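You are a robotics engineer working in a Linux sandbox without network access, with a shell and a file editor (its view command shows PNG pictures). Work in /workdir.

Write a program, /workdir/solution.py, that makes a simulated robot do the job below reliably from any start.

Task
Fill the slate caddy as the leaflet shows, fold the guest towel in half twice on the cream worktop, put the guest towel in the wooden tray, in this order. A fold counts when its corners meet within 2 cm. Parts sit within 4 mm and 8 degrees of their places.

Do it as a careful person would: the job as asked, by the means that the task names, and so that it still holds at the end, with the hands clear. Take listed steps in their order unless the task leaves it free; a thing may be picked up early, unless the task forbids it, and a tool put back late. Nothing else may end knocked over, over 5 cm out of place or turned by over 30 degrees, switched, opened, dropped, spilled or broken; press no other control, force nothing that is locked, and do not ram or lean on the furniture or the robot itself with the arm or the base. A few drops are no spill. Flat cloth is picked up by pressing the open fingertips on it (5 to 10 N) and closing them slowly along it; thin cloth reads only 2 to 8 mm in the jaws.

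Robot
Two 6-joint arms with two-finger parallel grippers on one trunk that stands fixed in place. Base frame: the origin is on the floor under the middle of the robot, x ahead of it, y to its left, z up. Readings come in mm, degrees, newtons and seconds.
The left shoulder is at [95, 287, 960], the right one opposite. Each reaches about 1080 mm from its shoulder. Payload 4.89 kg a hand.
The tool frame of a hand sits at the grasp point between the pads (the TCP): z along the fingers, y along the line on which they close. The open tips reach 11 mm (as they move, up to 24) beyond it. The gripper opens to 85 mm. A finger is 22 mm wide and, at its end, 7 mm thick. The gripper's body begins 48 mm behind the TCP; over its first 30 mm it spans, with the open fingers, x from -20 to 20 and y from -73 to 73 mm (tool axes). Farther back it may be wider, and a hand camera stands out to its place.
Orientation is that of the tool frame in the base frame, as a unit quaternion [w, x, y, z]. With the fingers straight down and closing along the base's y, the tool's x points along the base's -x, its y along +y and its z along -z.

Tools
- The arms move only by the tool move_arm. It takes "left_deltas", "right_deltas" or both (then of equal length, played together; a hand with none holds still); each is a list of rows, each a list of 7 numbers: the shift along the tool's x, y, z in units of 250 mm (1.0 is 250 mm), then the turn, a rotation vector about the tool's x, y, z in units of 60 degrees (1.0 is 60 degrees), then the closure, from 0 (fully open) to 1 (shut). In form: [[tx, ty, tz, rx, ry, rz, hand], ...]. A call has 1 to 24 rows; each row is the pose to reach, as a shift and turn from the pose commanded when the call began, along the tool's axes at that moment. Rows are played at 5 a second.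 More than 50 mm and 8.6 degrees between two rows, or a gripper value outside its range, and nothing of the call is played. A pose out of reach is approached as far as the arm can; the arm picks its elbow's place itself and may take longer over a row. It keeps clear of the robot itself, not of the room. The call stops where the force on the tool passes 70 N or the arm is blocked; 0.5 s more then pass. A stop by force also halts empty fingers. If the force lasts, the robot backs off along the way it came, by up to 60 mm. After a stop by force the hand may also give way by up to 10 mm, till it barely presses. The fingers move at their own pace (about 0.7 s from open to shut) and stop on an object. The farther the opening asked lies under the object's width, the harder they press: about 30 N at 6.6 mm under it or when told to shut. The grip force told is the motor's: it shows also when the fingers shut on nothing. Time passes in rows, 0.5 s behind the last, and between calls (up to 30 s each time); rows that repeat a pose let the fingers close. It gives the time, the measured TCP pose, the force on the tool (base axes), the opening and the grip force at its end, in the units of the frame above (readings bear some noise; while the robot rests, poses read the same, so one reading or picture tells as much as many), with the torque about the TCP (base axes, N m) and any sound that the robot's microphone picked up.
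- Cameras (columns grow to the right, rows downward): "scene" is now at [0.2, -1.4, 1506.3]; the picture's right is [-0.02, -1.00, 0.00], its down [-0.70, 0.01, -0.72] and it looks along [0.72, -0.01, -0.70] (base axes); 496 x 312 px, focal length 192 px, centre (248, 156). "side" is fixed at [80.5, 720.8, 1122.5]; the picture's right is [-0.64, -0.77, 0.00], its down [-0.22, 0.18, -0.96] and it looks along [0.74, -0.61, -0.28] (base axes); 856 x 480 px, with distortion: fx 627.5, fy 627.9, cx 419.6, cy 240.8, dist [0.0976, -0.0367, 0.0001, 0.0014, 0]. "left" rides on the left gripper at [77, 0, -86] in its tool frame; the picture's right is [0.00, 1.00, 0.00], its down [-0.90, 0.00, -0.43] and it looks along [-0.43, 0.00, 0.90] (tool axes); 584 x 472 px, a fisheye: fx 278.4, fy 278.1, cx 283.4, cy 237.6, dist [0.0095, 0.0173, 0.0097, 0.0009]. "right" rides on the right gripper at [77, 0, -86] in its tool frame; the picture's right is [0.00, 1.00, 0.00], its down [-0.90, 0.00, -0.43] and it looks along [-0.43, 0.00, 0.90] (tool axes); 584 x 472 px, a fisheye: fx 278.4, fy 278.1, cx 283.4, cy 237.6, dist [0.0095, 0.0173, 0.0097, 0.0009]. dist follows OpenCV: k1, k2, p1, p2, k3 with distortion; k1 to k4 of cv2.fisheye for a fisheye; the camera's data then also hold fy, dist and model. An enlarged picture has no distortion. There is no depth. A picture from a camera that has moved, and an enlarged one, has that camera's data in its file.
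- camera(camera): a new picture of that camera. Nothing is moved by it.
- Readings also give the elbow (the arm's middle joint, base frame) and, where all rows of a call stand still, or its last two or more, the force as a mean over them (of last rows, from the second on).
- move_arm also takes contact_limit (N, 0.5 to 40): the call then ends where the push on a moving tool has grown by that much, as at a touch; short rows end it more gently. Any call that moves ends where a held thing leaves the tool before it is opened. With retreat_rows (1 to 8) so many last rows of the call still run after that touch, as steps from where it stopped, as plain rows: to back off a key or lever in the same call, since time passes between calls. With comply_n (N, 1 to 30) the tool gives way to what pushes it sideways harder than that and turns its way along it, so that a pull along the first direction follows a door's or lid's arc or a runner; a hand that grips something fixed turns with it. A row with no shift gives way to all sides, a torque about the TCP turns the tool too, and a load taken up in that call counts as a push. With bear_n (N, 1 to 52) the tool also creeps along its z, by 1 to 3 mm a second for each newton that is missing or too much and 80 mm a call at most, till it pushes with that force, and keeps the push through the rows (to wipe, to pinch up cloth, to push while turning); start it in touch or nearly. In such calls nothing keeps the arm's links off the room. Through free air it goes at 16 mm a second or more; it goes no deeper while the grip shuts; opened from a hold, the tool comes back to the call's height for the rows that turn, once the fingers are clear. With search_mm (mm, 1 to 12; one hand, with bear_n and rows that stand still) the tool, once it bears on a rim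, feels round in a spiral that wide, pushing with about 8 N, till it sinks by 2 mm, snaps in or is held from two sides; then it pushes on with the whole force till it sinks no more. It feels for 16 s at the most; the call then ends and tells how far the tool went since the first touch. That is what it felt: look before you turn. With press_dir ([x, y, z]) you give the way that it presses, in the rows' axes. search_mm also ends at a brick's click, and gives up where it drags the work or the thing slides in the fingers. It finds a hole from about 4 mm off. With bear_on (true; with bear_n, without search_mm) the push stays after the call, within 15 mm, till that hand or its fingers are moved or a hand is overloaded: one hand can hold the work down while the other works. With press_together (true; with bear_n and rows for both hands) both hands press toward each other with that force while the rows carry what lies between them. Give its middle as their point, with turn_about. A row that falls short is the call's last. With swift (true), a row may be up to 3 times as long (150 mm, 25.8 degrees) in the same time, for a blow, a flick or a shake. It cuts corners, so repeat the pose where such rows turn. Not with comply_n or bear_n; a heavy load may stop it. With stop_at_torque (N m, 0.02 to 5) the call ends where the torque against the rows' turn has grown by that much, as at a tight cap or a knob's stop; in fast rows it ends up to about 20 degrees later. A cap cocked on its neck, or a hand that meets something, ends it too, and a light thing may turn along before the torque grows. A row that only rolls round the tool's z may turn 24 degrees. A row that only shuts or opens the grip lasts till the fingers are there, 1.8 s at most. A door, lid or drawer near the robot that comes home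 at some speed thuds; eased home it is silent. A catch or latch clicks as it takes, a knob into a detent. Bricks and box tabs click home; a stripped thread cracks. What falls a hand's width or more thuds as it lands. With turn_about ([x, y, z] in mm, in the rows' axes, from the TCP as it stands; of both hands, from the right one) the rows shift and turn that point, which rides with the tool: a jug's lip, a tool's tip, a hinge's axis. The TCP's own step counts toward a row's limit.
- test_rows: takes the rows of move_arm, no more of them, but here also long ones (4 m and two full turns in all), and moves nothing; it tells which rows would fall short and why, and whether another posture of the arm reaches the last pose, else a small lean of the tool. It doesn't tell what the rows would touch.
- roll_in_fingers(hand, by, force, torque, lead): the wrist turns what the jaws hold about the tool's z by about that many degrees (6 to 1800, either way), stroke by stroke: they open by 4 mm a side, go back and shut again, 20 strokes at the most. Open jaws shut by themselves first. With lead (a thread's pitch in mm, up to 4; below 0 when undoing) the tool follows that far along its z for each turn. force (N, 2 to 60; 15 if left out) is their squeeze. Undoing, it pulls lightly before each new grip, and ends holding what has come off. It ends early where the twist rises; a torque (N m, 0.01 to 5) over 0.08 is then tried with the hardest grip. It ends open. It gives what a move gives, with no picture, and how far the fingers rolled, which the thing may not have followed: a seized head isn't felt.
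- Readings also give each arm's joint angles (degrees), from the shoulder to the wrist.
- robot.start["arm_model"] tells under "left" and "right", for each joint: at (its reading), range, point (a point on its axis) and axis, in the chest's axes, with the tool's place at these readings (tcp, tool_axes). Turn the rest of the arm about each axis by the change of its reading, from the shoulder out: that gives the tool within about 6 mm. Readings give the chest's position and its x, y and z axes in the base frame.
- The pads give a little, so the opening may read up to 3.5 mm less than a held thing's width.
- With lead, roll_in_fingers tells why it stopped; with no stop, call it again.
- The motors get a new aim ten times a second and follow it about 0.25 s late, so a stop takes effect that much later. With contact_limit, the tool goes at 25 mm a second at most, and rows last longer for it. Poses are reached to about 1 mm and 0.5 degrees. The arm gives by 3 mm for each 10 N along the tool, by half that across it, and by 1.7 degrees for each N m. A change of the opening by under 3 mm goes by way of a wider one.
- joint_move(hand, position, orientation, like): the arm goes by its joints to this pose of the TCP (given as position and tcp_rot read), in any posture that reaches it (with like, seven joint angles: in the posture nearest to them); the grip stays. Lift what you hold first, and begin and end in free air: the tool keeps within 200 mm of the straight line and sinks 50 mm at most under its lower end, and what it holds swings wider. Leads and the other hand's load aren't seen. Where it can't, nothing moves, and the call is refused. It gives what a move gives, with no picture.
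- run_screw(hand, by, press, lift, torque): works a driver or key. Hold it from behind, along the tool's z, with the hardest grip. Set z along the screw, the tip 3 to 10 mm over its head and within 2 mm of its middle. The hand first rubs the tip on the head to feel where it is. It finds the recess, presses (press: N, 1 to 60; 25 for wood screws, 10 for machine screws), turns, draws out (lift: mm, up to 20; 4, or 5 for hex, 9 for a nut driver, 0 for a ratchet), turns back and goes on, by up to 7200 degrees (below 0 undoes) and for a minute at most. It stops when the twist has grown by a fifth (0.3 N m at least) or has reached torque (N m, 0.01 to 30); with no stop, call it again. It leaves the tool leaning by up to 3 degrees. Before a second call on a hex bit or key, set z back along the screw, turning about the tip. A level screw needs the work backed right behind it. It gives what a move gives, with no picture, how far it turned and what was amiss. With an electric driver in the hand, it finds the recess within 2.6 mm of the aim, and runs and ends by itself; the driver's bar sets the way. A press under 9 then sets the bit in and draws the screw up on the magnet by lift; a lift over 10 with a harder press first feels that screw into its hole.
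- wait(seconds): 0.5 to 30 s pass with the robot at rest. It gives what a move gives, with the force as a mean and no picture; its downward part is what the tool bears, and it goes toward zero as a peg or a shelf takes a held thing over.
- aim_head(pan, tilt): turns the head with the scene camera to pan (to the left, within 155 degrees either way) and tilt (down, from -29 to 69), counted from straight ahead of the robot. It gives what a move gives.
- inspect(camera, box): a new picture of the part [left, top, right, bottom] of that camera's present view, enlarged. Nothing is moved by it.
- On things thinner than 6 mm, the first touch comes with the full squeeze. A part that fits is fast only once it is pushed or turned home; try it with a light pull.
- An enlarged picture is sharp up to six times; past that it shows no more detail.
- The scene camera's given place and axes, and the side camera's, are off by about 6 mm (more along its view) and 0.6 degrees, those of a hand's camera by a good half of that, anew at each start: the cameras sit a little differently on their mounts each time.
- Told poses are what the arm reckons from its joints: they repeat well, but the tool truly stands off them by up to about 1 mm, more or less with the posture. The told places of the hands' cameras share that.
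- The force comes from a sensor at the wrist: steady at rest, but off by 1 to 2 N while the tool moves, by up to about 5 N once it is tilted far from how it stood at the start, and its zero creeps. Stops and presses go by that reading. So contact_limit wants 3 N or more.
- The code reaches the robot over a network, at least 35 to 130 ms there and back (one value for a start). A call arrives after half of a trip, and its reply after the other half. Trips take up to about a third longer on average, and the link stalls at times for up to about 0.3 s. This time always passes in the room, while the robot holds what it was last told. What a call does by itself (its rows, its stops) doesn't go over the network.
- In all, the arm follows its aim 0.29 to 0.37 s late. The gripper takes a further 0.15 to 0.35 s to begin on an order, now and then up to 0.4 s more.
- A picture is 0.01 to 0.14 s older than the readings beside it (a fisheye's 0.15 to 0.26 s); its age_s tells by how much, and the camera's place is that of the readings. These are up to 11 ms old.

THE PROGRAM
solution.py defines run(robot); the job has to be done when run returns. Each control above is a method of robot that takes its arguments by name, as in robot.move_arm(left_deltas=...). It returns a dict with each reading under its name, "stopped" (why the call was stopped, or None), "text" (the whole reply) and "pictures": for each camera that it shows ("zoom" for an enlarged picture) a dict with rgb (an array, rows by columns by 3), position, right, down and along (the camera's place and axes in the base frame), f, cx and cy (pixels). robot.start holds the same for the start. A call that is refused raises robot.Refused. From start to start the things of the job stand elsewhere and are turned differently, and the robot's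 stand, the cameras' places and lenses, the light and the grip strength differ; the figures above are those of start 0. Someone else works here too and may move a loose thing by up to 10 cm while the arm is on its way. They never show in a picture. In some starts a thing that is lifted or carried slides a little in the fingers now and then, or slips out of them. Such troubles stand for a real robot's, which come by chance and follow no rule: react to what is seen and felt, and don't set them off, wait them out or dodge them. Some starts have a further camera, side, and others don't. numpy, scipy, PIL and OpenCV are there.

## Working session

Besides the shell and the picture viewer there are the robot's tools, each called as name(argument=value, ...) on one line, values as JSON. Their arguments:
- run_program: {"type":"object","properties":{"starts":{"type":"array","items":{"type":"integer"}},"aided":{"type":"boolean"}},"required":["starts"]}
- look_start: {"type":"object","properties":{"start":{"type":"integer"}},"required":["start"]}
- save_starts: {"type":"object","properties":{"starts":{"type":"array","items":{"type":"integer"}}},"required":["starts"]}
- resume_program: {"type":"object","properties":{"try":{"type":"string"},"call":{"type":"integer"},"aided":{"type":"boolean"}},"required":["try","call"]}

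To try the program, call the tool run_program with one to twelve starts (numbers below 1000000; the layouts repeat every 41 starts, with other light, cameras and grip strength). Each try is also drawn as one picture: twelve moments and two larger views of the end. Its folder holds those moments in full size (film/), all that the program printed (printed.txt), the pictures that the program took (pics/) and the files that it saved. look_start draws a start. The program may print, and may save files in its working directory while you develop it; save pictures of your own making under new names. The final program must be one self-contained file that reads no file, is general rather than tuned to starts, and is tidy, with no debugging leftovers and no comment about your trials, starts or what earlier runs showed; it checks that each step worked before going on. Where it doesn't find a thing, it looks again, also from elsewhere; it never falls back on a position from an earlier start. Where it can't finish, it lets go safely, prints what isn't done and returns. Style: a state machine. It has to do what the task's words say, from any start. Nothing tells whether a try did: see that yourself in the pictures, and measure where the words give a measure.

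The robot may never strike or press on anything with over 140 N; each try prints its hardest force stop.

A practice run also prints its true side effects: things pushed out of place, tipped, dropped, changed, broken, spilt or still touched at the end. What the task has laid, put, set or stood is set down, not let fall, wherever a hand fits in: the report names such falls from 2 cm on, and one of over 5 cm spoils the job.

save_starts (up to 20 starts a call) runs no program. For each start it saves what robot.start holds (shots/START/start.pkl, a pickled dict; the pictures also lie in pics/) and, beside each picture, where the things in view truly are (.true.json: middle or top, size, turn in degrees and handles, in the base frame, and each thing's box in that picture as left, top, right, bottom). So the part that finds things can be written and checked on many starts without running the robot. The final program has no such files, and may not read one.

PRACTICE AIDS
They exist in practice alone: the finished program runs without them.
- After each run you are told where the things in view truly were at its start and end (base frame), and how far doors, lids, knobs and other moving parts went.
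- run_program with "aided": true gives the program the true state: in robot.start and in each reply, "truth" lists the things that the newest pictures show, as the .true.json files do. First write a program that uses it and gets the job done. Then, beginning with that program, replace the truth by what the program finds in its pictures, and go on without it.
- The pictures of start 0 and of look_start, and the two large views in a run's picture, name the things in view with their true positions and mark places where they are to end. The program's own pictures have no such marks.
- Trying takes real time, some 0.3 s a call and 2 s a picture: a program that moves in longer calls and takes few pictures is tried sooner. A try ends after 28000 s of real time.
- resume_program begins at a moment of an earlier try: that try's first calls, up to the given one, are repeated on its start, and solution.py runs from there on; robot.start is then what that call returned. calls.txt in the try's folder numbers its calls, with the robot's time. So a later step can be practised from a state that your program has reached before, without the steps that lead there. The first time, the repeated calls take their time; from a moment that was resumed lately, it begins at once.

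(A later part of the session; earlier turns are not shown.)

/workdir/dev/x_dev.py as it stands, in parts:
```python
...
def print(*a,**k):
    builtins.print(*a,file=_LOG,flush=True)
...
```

run_program(starts=[0,1,5,8,11,17,22,31,33,34,40,25], aided=true)

```text
start 0: the program ran to its end; ended at 45 s after 39 calls; force stops 0; side effects: none; picture: runs/023_start0/film.png
truly, at the start (base frame, mm): slate caddy middle [807.0, 306.0, 753.0], turned -85.0 degrees; mini shampoo middle [830.0, 526.0, 780.0], turned 172.0 degrees; mini conditioner middle [709.0, 460.0, 780.0], turned 136.0 degrees; mini lotion middle [757.0, 576.0, 780.0], turned -74.0 degrees; mini shower gel middle [936.0, 408.0, 780.0], turned 3.0 degrees; guest soap middle [857.0, 432.0, 770.0], turned -27.0 degrees; dental kit middle [928.0, 143.0, 782.0], turned -108.0 degrees; guest towel middle [853.0, -72.0, 762.0], its own corners [[858.0, 17.0, 743.0], [818.0, -114.0, 743.0], [831.0, -202.0, 752.0], [909.0, -4.0, 744.0]], 25% lying open; cream worktop top [1005.0, 0.0, 740.0], turned -90.0 degrees; towel tray top [820.0, -335.0, 746.0], turned -90.0 degrees
truly, at the end (base frame, mm): slate caddy middle [807.0, 306.0, 753.0], turned -85.0 degrees; mini shampoo middle [830.0, 526.0, 780.0], turned 172.0 degrees; mini conditioner middle [709.0, 460.0, 780.0], turned 136.0 degrees; mini lotion middle [757.0, 576.0, 780.0], turned -74.0 degrees; mini shower gel middle [936.0, 408.0, 780.0], turned 3.0 degrees; guest soap middle [857.0, 432.0, 770.0], turned -27.0 degrees; dental kit middle [928.0, 143.0, 782.0], turned -108.0 degrees; guest towel middle [853.0, -72.0, 762.0], its own corners [[858.0, 17.0, 743.0], [818.0, -114.0, 743.0], [831.0, -202.0, 752.0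], [909.0, -4.0, 744.0]], 25% lying open; cream worktop top [1005.0, 0.0, 740.0], turned -90.0 degrees; towel tray top [820.0, -335.0, 746.0], turned -90.0 degrees

start 1: the program ran to its end; ended at 40 s after 39 calls; force stops 0; side effects: none; picture: runs/023_start1/film.png
truly, at the start (base frame, mm): slate caddy middle [806.0, 118.0, 753.0], turned -121.0 degrees; mini shampoo middle [987.0, 254.0, 780.0], turned -167.0 degrees; mini conditioner middle [769.0, 449.0, 780.0], turned -142.0 degrees; mini lotion middle [816.0, 281.0, 780.0], turned -163.0 degrees; mini shower gel middle [779.0, 388.0, 780.0], turned 164.0 degrees; guest soap middle [922.0, 249.0, 770.0], turned -172.0 degrees; dental kit middle [704.0, 403.0, 782.0], turned 63.0 degrees; guest towel middle [768.0, -175.0, 762.0], its own corners [[797.0, -95.0, 743.0], [720.0, -204.0, 743.0], [708.0, -289.0, 745.0], [840.0, -131.0, 744.0]], 26% lying open; cream worktop top [955.0, -100.0, 740.0], turned -90.0 degrees; towel tray top [770.0, -435.0, 746.0], turned -90.0 degrees
truly, at the end (base frame, mm): slate caddy middle [806.0, 118.0, 753.0], turned -121.0 degrees; mini shampoo middle [987.0, 254.0, 780.0], turned -167.0 degrees; mini conditioner middle [769.0, 449.0, 780.0], turned -142.0 degrees; mini lotion middle [816.0, 281.0, 780.0], turned -163.0 degrees; mini shower gel middle [779.0, 388.0, 780.0], turned 164.0 degrees; guest soap middle [922.0, 249.0, 770.0], turned -172.0 degrees; dental kit middle [704.0, 403.0, 782.0], turned 63.0 degrees; guest towel middle [768.0, -175.0, 762.0], its own corners [[797.0, -95.0, 743.0], [720.0, -204.0, 743.0], [708.0, -289.0, 745.0], [840.0, -131.0, 744.0]], 26% lying open; cream worktop top [955.0, -100.0, 740.0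], turned -90.0 degrees; towel tray top [770.0, -435.0, 746.0], turned -90.0 degrees; leaflet middle [1125.0, -27.0, 873.0], turned -75.0 degrees

start 5: the program ran to its end; ended at 39 s after 39 calls; force stops 0; side effects: none; picture: runs/023_start5/film.png
truly, at the start (base frame, mm): slate caddy middle [815.0, 215.0, 753.0], turned 87.0 degrees; mini shampoo middle [722.0, 499.0, 780.0], turned -5.0 degrees; mini conditioner middle [652.0, 340.0, 780.0], turned 126.0 degrees; mini lotion middle [906.0, 527.0, 780.0], turned 138.0 degrees; mini shower gel middle [798.0, 444.0, 780.0], turned 70.0 degrees; guest soap middle [810.0, 387.0, 770.0], turned 37.0 degrees; dental kit middle [714.0, 315.0, 782.0], turned 58.0 degrees; guest towel middle [790.0, -9.0, 762.0], its own corners [[831.0, 74.0, 743.0], [738.0, -29.0, 743.0], [711.0, -116.0, 752.0], [871.0, 23.0, 744.0]], 26% lying open; cream worktop top [955.0, 50.0, 740.0], turned -90.0 degrees; towel tray top [770.0, -285.0, 746.0], turned -90.0 degrees; wooden tray middle [770.0, -285.0, 751.0], turned -90.0 degrees; leaflet middle [1078.0, 267.0, 873.0], turned -92.0 degrees
truly, at the end (base frame, mm): slate caddy middle [815.0, 215.0, 753.0], turned 87.0 degrees; mini shampoo middle [722.0, 499.0, 780.0], turned -5.0 degrees; mini conditioner middle [652.0, 340.0, 780.0], turned 126.0 degrees; mini lotion middle [906.0, 527.0, 780.0], turned 138.0 degrees; mini shower gel middle [798.0, 444.0, 780.0], turned 70.0 degrees; guest soap middle [810.0, 387.0, 770.0], turned 37.0 degrees; dental kit middle [714.0, 315.0, 782.0], turned 58.0 degrees; guest towel middle [790.0, -9.0, 762.0], its own corners [[831.0, 74.0, 743.0], [738.0, -29.0, 743.0], [711.0, -116.0, 752.0], [871.0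, 23.0, 744.0]], 26% lying open; cream worktop top [955.0, 50.0, 740.0], turned -90.0 degrees; towel tray top [770.0, -285.0, 746.0], turned -90.0 degrees; leaflet middle [1078.0, 267.0, 873.0], turned -92.0 degrees

start 8: the program ran to its end; ended at 41 s after 39 calls; force stops 0; side effects: none; picture: runs/023_start8/film.png
truly, at the start (base frame, mm): slate caddy middle [722.0, 284.0, 753.0], turned -3.0 degrees; mini shampoo middle [871.0, 163.0, 780.0], turned 110.0 degrees; mini conditioner middle [799.0, 482.0, 780.0], turned -150.0 degrees; mini lotion middle [747.0, 456.0, 780.0], turned 162.0 degrees; mini shower gel middle [934.0, 459.0, 780.0], turned -119.0 degrees; guest soap middle [822.0, 331.0, 770.0], turned -175.0 degrees; dental kit middle [866.0, 266.0, 782.0], turned 25.0 degrees; guest towel middle [822.0, -31.0, 762.0], its own corners [[892.0, 26.0, 743.0], [769.0, -35.0, 743.0], [716.0, -103.0, 746.0], [917.0, -21.0, 748.0]], 25% lying open; cream worktop top [955.0, 0.0, 740.0], turned -90.0 degrees; towel tray top [770.0, -335.0, 746.0], turned -90.0 degrees; wooden tray middle [770.0, -335.0, 751.0], turned -90.0 degrees
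truly, at the end (base frame, mm): slate caddy middle [722.0, 284.0, 753.0], turned -3.0 degrees; mini shampoo middle [871.0, 163.0, 780.0], turned 110.0 degrees; mini conditioner middle [799.0, 482.0, 780.0], turned -150.0 degrees; mini lotion middle [747.0, 456.0, 780.0], turned 162.0 degrees; mini shower gel middle [934.0, 459.0, 780.0], turned -119.0 degrees; guest soap middle [822.0, 331.0, 770.0], turned -175.0 degrees; dental kit middle [866.0, 266.0, 782.0], turned 25.0 degrees; guest towel middle [822.0, -31.0, 762.0], its own corners [[892.0, 26.0, 743.0], [769.0, -35.0, 743.0], [716.0, -103.0, 746.0], [917.0, -21.0, 748.0]], 25% lying open; cream worktop top [955.0, 0.0, 740.0], turned -90.0 degrees; towel tray top [770.0, -335.0, 746.0], turned -90.0 degrees; leaflet middle [1072.0, 123.0, 873.0], turned -109.0 degrees

start 11: the program ran to its end; ended at 44 s after 39 calls; force stops 0; side effects: none; picture: runs/023_start11/film.png
truly, at the start (base frame, mm): slate caddy middle [874.0, 134.0, 753.0], turned 73.0 degrees; mini shampoo middle [969.0, 391.0, 780.0], turned -163.0 degrees; mini conditioner middle [714.0, 283.0, 780.0], turned -98.0 degrees; mini lotion middle [826.0, 435.0, 780.0], turned -119.0 degrees; mini shower gel middle [832.0, 258.0, 780.0], turned -31.0 degrees; guest soap middle [914.0, 276.0, 770.0], turned -2.0 degrees; dental kit middle [818.0, 347.0, 782.0], turned -152.0 degrees; guest towel middle [805.0, -170.0, 762.0], its own corners [[823.0, -87.0, 743.0], [763.0, -207.0, 743.0], [763.0, -294.0, 750.0], [872.0, -113.0, 744.0]], 26% lying open; cream worktop top [1005.0, -100.0, 740.0], turned -90.0 degrees; towel tray top [820.0, -435.0, 746.0], turned -90.0 degrees
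truly, at the end (base frame, mm): slate caddy middle [874.0, 134.0, 753.0], turned 73.0 degrees; mini shampoo middle [969.0, 391.0, 780.0], turned -163.0 degrees; mini conditioner middle [714.0, 283.0, 780.0], turned -98.0 degrees; mini lotion middle [826.0, 435.0, 780.0], turned -119.0 degrees; mini shower gel middle [832.0, 258.0, 780.0], turned -31.0 degrees; guest soap middle [914.0, 276.0, 770.0], turned -2.0 degrees; dental kit middle [818.0, 347.0, 782.0], turned -152.0 degrees; guest towel middle [805.0, -170.0, 762.0], its own corners [[823.0, -87.0, 743.0], [763.0, -207.0, 743.0], [763.0, -294.0, 750.0], [872.0, -113.0, 744.0]], 26% lying open; cream worktop top [1005.0, -100.0, 740.0], turned -90.0 degrees; towel tray top [820.0, -435.0, 746.0], turned -90.0 degrees

start 17: the program ran to its end; ended at 43 s after 39 calls; force stops 0; side effects: none; picture: runs/023_start17/film.png
truly, at the start (base frame, mm): slate caddy middle [776.0, 280.0, 753.0], turned -81.0 degrees; mini shampoo middle [743.0, 446.0, 780.0], turned 53.0 degrees; mini conditioner middle [756.0, 384.0, 780.0], turned 79.0 degrees; mini lotion middle [859.0, 509.0, 780.0], turned -7.0 degrees; mini shower gel middle [602.0, 499.0, 780.0], turned 117.0 degrees; guest soap middle [652.0, 644.0, 770.0], turned -176.0 degrees; dental kit middle [696.0, 395.0, 782.0], turned 173.0 degrees; guest towel middle [755.0, 42.0, 761.0], its own corners [[822.0, 104.0, 743.0], [702.0, 38.0, 743.0], [653.0, -35.0, 749.0], [854.0, 44.0, 743.0]], 26% lying open; cream worktop top [955.0, 100.0, 740.0], turned -90.0 degrees; towel tray top [770.0, -235.0, 746.0], turned -90.0 degrees; wooden tray middle [770.0, -235.0, 751.0], turned -90.0 degrees
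truly, at the end (base frame, mm): slate caddy middle [776.0, 280.0, 753.0], turned -81.0 degrees; mini shampoo middle [743.0, 446.0, 780.0], turned 53.0 degrees; mini conditioner middle [756.0, 384.0, 780.0], turned 79.0 degrees; mini lotion middle [859.0, 509.0, 780.0], turned -7.0 degrees; mini shower gel middle [602.0, 499.0, 780.0], turned 117.0 degrees; guest soap middle [652.0, 644.0, 770.0], turned -176.0 degrees; dental kit middle [696.0, 395.0, 782.0], turned 173.0 degrees; guest towel middle [755.0, 42.0, 761.0], its own corners [[822.0, 104.0, 743.0], [702.0, 38.0, 743.0], [653.0, -35.0, 749.0], [854.0, 44.0, 743.0]], 26% lying open; cream worktop top [955.0, 100.0, 740.0], turned -90.0 degrees; towel tray top [770.0, -235.0, 746.0], turned -90.0 degrees

start 22: the program ran to its end; ended at 43 s after 39 calls; force stops 0; side effects: none; picture: runs/023_start22/film.png
truly, at the start (base frame, mm): slate caddy middle [849.0, 155.0, 753.0], turned 57.0 degrees; mini shampoo middle [787.0, 319.0, 780.0], turned 6.0 degrees; mini conditioner middle [783.0, 399.0, 780.0], turned -155.0 degrees; mini lotion middle [641.0, 297.0, 780.0], turned -75.0 degrees; mini shower gel middle [838.0, 455.0, 780.0], turned -163.0 degrees; guest soap middle [899.0, 460.0, 770.0], turned 171.0 degrees; dental kit middle [952.0, 342.0, 782.0], turned -152.0 degrees; guest towel middle [758.0, -118.0, 761.0], its own corners [[801.0, -34.0, 743.0], [706.0, -136.0, 743.0], [679.0, -221.0, 749.0], [843.0, -84.0, 744.0]], 26% lying open; cream worktop top [955.0, -100.0, 740.0], turned -90.0 degrees; towel tray top [770.0, -435.0, 746.0], turned -90.0 degrees
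truly, at the end (base frame, mm): slate caddy middle [849.0, 155.0, 753.0], turned 57.0 degrees; mini shampoo middle [787.0, 319.0, 780.0], turned 6.0 degrees; mini conditioner middle [783.0, 399.0, 780.0], turned -155.0 degrees; mini lotion middle [641.0, 297.0, 780.0], turned -75.0 degrees; mini shower gel middle [838.0, 455.0, 780.0], turned -163.0 degrees; guest soap middle [899.0, 460.0, 770.0], turned 171.0 degrees; dental kit middle [952.0, 342.0, 782.0], turned -152.0 degrees; guest towel middle [758.0, -118.0, 761.0], its own corners [[801.0, -34.0, 743.0], [706.0, -136.0, 743.0], [679.0, -221.0, 749.0], [843.0, -84.0, 744.0]], 26% lying open; cream worktop top [955.0, -100.0, 740.0], turned -90.0 degrees; towel tray top [770.0, -435.0, 746.0], turned -90.0 degrees

start 31: the program ran to its end; ended at 43 s after 39 calls; force stops 0; side effects: none; picture: runs/023_start31/film.png
truly, at the start (base frame, mm): slate caddy middle [833.0, 166.0, 753.0], turned -93.0 degrees; mini shampoo middle [963.0, 251.0, 780.0], turned 110.0 degrees; mini conditioner middle [762.0, 365.0, 780.0], turned 85.0 degrees; mini lotion middle [724.0, 456.0, 780.0], turned -58.0 degrees; mini shower gel middle [816.0, 473.0, 780.0], turned -16.0 degrees; guest soap middle [668.0, -29.0, 770.0], turned -131.0 degrees; dental kit middle [857.0, 252.0, 782.0], turned 11.0 degrees; guest towel middle [853.0, -162.0, 762.0], its own corners [[872.0, -77.0, 743.0], [810.0, -197.0, 743.0], [810.0, -289.0, 759.0], [910.0, -109.0, 745.0]], 26% lying open; cream worktop top [955.0, -100.0, 740.0], turned -90.0 degrees; towel tray top [770.0, -435.0, 746.0], turned -90.0 degrees
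truly, at the end (base frame, mm): slate caddy middle [833.0, 166.0, 753.0], turned -93.0 degrees; mini shampoo middle [963.0, 251.0, 780.0], turned 110.0 degrees; mini conditioner middle [762.0, 365.0, 780.0], turned 85.0 degrees; mini lotion middle [724.0, 456.0, 780.0], turned -58.0 degrees; mini shower gel middle [816.0, 473.0, 780.0], turned -16.0 degrees; guest soap middle [668.0, -29.0, 770.0], turned -131.0 degrees; dental kit middle [857.0, 252.0, 782.0], turned 11.0 degrees; guest towel middle [853.0, -162.0, 762.0], its own corners [[872.0, -77.0, 743.0], [810.0, -197.0, 743.0], [810.0, -289.0, 759.0], [910.0, -109.0, 745.0]], 26% lying open; cream worktop top [955.0, -100.0, 740.0], turned -90.0 degrees; towel tray top [770.0, -435.0, 746.0], turned -90.0 degrees; leaflet middle [1106.0, -12.0, 873.0], turned -84.0 degrees

start 33: the program ran to its end; ended at 43 s after 39 calls; force stops 0; side effects: none; picture: runs/023_start33/film.png
truly, at the start (base frame, mm): slate caddy middle [865.0, 250.0, 753.0], turned -85.0 degrees; mini shampoo middle [781.0, 453.0, 780.0], turned 115.0 degrees; mini conditioner middle [769.0, 70.0, 780.0], turned -31.0 degrees; mini lotion middle [776.0, 146.0, 780.0], turned -9.0 degrees; mini shower gel middle [936.0, 355.0, 780.0], turned 176.0 degrees; guest soap middle [868.0, 430.0, 770.0], turned -156.0 degrees; dental kit middle [808.0, 390.0, 782.0], turned -166.0 degrees; guest towel middle [870.0, -55.0, 762.0], its own corners [[890.0, 27.0, 743.0], [831.0, -94.0, 743.0], [830.0, -177.0, 747.0], [937.0, 4.0, 744.0]], 26% lying open; cream worktop top [1005.0, -50.0, 740.0], turned -90.0 degrees; towel tray top [820.0, -385.0, 746.0], turned -90.0 degrees; wooden tray middle [820.0, -385.0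, 751.0], turned -90.0 degrees
truly, at the end (base frame, mm): slate caddy middle [865.0, 250.0, 753.0], turned -85.0 degrees; mini shampoo middle [781.0, 453.0, 780.0], turned 115.0 degrees; mini conditioner middle [769.0, 70.0, 780.0], turned -31.0 degrees; mini lotion middle [776.0, 146.0, 780.0], turned -9.0 degrees; mini shower gel middle [936.0, 355.0, 780.0], turned 176.0 degrees; guest soap middle [868.0, 430.0, 770.0], turned -156.0 degrees; dental kit middle [808.0, 390.0, 782.0], turned -166.0 degrees; guest towel middle [870.0, -55.0, 762.0], its own corners [[890.0, 27.0, 743.0], [831.0, -94.0, 743.0], [830.0, -177.0, 747.0], [937.0, 4.0, 744.0]], 26% lying open; cream worktop top [1005.0, -50.0, 740.0], turned -90.0 degrees; towel tray top [820.0, -385.0, 746.0], turned -90.0 degrees

start 34: the program ran to its end; ended at 42 s after 39 calls; force stops 0; side effects: none; picture: runs/023_start34/film.png
truly, at the start (base frame, mm): slate caddy middle [802.0, 391.0, 753.0], turned 89.0 degrees; mini shampoo middle [750.0, 512.0, 780.0], turned 83.0 degrees; mini conditioner middle [871.0, 488.0, 780.0], turned 133.0 degrees; mini lotion middle [698.0, 464.0, 780.0], turned -98.0 degrees; mini shower gel middle [680.0, 633.0, 780.0], turned -6.0 degrees; guest soap middle [870.0, 238.0, 770.0], turned -37.0 degrees; dental kit middle [883.0, 574.0, 782.0], turned -167.0 degrees; guest towel middle [860.0, 46.0, 762.0], its own corners [[901.0, 128.0, 743.0], [808.0, 24.0, 743.0], [783.0, -58.0, 749.0], [942.0, 80.0, 744.0]], 26% lying open; cream worktop top [955.0, 100.0, 740.0], turned -90.0 degrees; towel tray top [770.0, -235.0, 746.0], turned -90.0 degrees; wooden tray middle [770.0, -235.0, 751.0], turned -90.0 degrees
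truly, at the end (base frame, mm): slate caddy middle [802.0, 391.0, 753.0], turned 89.0 degrees; mini shampoo middle [750.0, 512.0, 780.0], turned 83.0 degrees; mini conditioner middle [871.0, 488.0, 780.0], turned 133.0 degrees; mini lotion middle [698.0, 464.0, 780.0], turned -98.0 degrees; mini shower gel middle [680.0, 633.0, 780.0], turned -6.0 degrees; guest soap middle [870.0, 238.0, 770.0], turned -37.0 degrees; dental kit middle [883.0, 574.0, 782.0], turned -167.0 degrees; guest towel middle [860.0, 46.0, 762.0], its own corners [[901.0, 128.0, 743.0], [808.0, 24.0, 743.0], [783.0, -58.0, 749.0], [942.0, 80.0, 744.0]], 26% lying open; cream worktop top [955.0, 100.0, 740.0], turned -90.0 degrees; towel tray top [770.0, -235.0, 746.0], turned -90.0 degrees

start 40: the program ran to its end; ended at 42 s after 39 calls; force stops 0; side effects: none; picture: runs/023_start40/film.png
truly, at the start (base frame, mm): slate caddy middle [819.0, 309.0, 753.0], turned 54.0 degrees; mini shampoo middle [779.0, 537.0, 780.0], turned 14.0 degrees; mini conditioner middle [856.0, 578.0, 780.0], turned 51.0 degrees; mini lotion middle [971.0, 455.0, 780.0], turned -20.0 degrees; mini shower gel middle [674.0, 473.0, 780.0], turned -71.0 degrees; guest soap middle [742.0, 471.0, 770.0], turned 60.0 degrees; dental kit middle [694.0, 553.0, 782.0], turned 53.0 degrees; guest towel middle [806.0, -37.0, 762.0], its own corners [[844.0, 43.0, 743.0], [759.0, -63.0, 743.0], [739.0, -147.0, 743.0], [881.0, 12.0, 743.0]], 26% lying open; cream worktop top [955.0, 50.0, 740.0], turned -90.0 degrees; towel tray top [770.0, -285.0, 746.0], turned -90.0 degrees; wooden tray middle [770.0, -285.0, 751.0], turned -90.0 degrees
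truly, at the end (base frame, mm): slate caddy middle [819.0, 309.0, 753.0], turned 54.0 degrees; mini shampoo middle [779.0, 537.0, 780.0], turned 14.0 degrees; mini conditioner middle [856.0, 578.0, 780.0], turned 51.0 degrees; mini lotion middle [971.0, 455.0, 780.0], turned -20.0 degrees; mini shower gel middle [674.0, 473.0, 780.0], turned -71.0 degrees; guest soap middle [742.0, 471.0, 770.0], turned 60.0 degrees; dental kit middle [694.0, 553.0, 782.0], turned 53.0 degrees; guest towel middle [806.0, -37.0, 762.0], its own corners [[844.0, 43.0, 743.0], [759.0, -63.0, 743.0], [739.0, -147.0, 743.0], [881.0, 12.0, 743.0]], 26% lying open; cream worktop top [955.0, 50.0, 740.0], turned -90.0 degrees; towel tray top [770.0, -285.0, 746.0], turned -90.0 degrees

start 25: the program ran to its end; ended at 41 s after 39 calls; force stops 0; side effects: none; picture: runs/023_start25/film.png
truly, at the start (base frame, mm): slate caddy middle [806.0, 182.0, 753.0], turned -81.0 degrees; mini shampoo middle [707.0, 403.0, 780.0], turned -83.0 degrees; mini conditioner middle [887.0, 461.0, 780.0], turned 120.0 degrees; mini lotion middle [886.0, 271.0, 780.0], turned -46.0 degrees; mini shower gel middle [690.0, 294.0, 780.0], turned 91.0 degrees; guest soap middle [729.0, 8.0, 770.0], turned -37.0 degrees; dental kit middle [816.0, 289.0, 782.0], turned -139.0 degrees; guest towel middle [821.0, -128.0, 762.0], its own corners [[887.0, -66.0, 743.0], [765.0, -128.0, 743.0], [714.0, -197.0, 749.0], [917.0, -128.0, 744.0]], 26% lying open; towel tray top [770.0, -435.0, 746.0], turned -90.0 degrees
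truly, at the end (base frame, mm): slate caddy middle [806.0, 182.0, 753.0], turned -81.0 degrees; mini shampoo middle [707.0, 403.0, 780.0], turned -83.0 degrees; mini conditioner middle [887.0, 461.0, 780.0], turned 120.0 degrees; mini lotion middle [886.0, 271.0, 780.0], turned -46.0 degrees; mini shower gel middle [690.0, 294.0, 780.0], turned 91.0 degrees; guest soap middle [729.0, 8.0, 770.0], turned -37.0 degrees; dental kit middle [816.0, 289.0, 782.0], turned -139.0 degrees; guest towel middle [821.0, -128.0, 762.0], its own corners [[887.0, -66.0, 743.0], [765.0, -128.0, 743.0], [714.0, -197.0, 749.0], [917.0, -128.0, 744.0]], 26% lying open; cream worktop top [955.0, -100.0, 740.0], turned -90.0 degrees; towel tray top [770.0, -435.0, 746.0], turned -90.0 degrees
```

```bash
cd /workdir
cat > dev/lib.py <<'EOF'
import pickle,glob,numpy as np,cv2
def surveys(prefix='023'):
    return {int(f.split('start')[1].split('/')[0]):pickle.load(open(f,'rb')) for f in sorted(glob.glob(f'/workdir/runs/{prefix}_*/survey.pkl'))}
def get(D,tag): return [d for d in D if d['tag']==tag]
def show(ims,cols,w=None,name='m'):
    if w: ims=[cv2.resize(m,(w,int(m.shape[0]*w/m.shape[1])),interpolation=cv2.INTER_AREA if w<m.shape[1] else cv2.INTER_CUBIC) for m in ims]
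    ims=[np.dstack([m]*3) if m.ndim==2 else m for m in ims]
    h=max(m.shape[0] for m in ims); w=max(m.shape[1] for m in ims)
    W=np.zeros((h*((len(ims)+cols-1)//cols),w*cols,3),np.uint8)
    for i,m in enumerate(ims): W[i//cols*h:i//cols*h+m.shape[0],i%cols*w:i%cols*w+m.shape[1]]=m
    cv2.imwrite(f'/workdir/out/{name}.png',W[...,::-1])
EOF
cd dev; python3 -c "
from lib import *
S=surveys()
show([get(D,'scene')[0]['pic']['rgb'] for D in S.values()],4,440)
show([get(D,'leaflet')[0]['pic']['rgb'] for D in S.values()],4,400,'n')
print(list(S)); d=S[0]
for t in ('scene','zoom','survey','guest soap zoom'): print({k:(v if k!='rgb' else v.shape) for k,v in get(d,t)[0]['pic'].items()})
"
```

```text
[0, 1, 11, 17, 22, 25, 31, 33, 34, 40, 5, 8]
{'position': array([1.9000e+00, 2.0000e-01, 1.5095e+03]), 'right': array([ 0.0016, -1.    ,  0.    ]), 'down': array([-0.6688, -0.0011, -0.7435]), 'along': array([ 0.7435,  0.0012, -0.6688]), 'f': 192.1, 'cx': 248.0, 'cy': 156.0, 'age_s': 0.097, 'rgb': (312, 496, 3)}
{'position': array([2.0000e+00, 2.0000e-01, 1.5095e+03]), 'right': array([ 0.0016, -1.    ,  0.    ]), 'down': array([-0.6688, -0.0011, -0.7435]), 'along': array([ 0.7435,  0.0012, -0.6688]), 'f': 951.3, 'cx': 703.6, 'cy': 143.6, 'age_s': 0.108, 'rgb': (312, 496, 3)}
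{'position': array([ 662.7,  450.8, 1105.4]), 'right': array([-0.0019,  1.    , -0.0039]), 'down': array([0.9014, 0.0034, 0.4329]), 'along': array([ 0.4329, -0.0027, -0.9015]), 'f': 278.4, 'cx': 283.4, 'cy': 237.6, 'fy': 278.1, 'dist': array([0.0095, 0.0173, 0.0097, 0.0009]), 'model': 'fisheye', 'age_s': 0.212, 'rgb': (472, 584, 3)}
{'position': array([821.1, 362.9, 966.2]), 'right': array([-0.8923,  0.4514,  0.0016]), 'down': array([0.4073, 0.8037, 0.4338]), 'along': array([ 0.1947,  0.3878, -0.901 ]), 'f': 732.0, 'cx': 293.0, 'cy': 347.0, 'age_s': 0.215, 'rgb': (584, 584, 3)}
```

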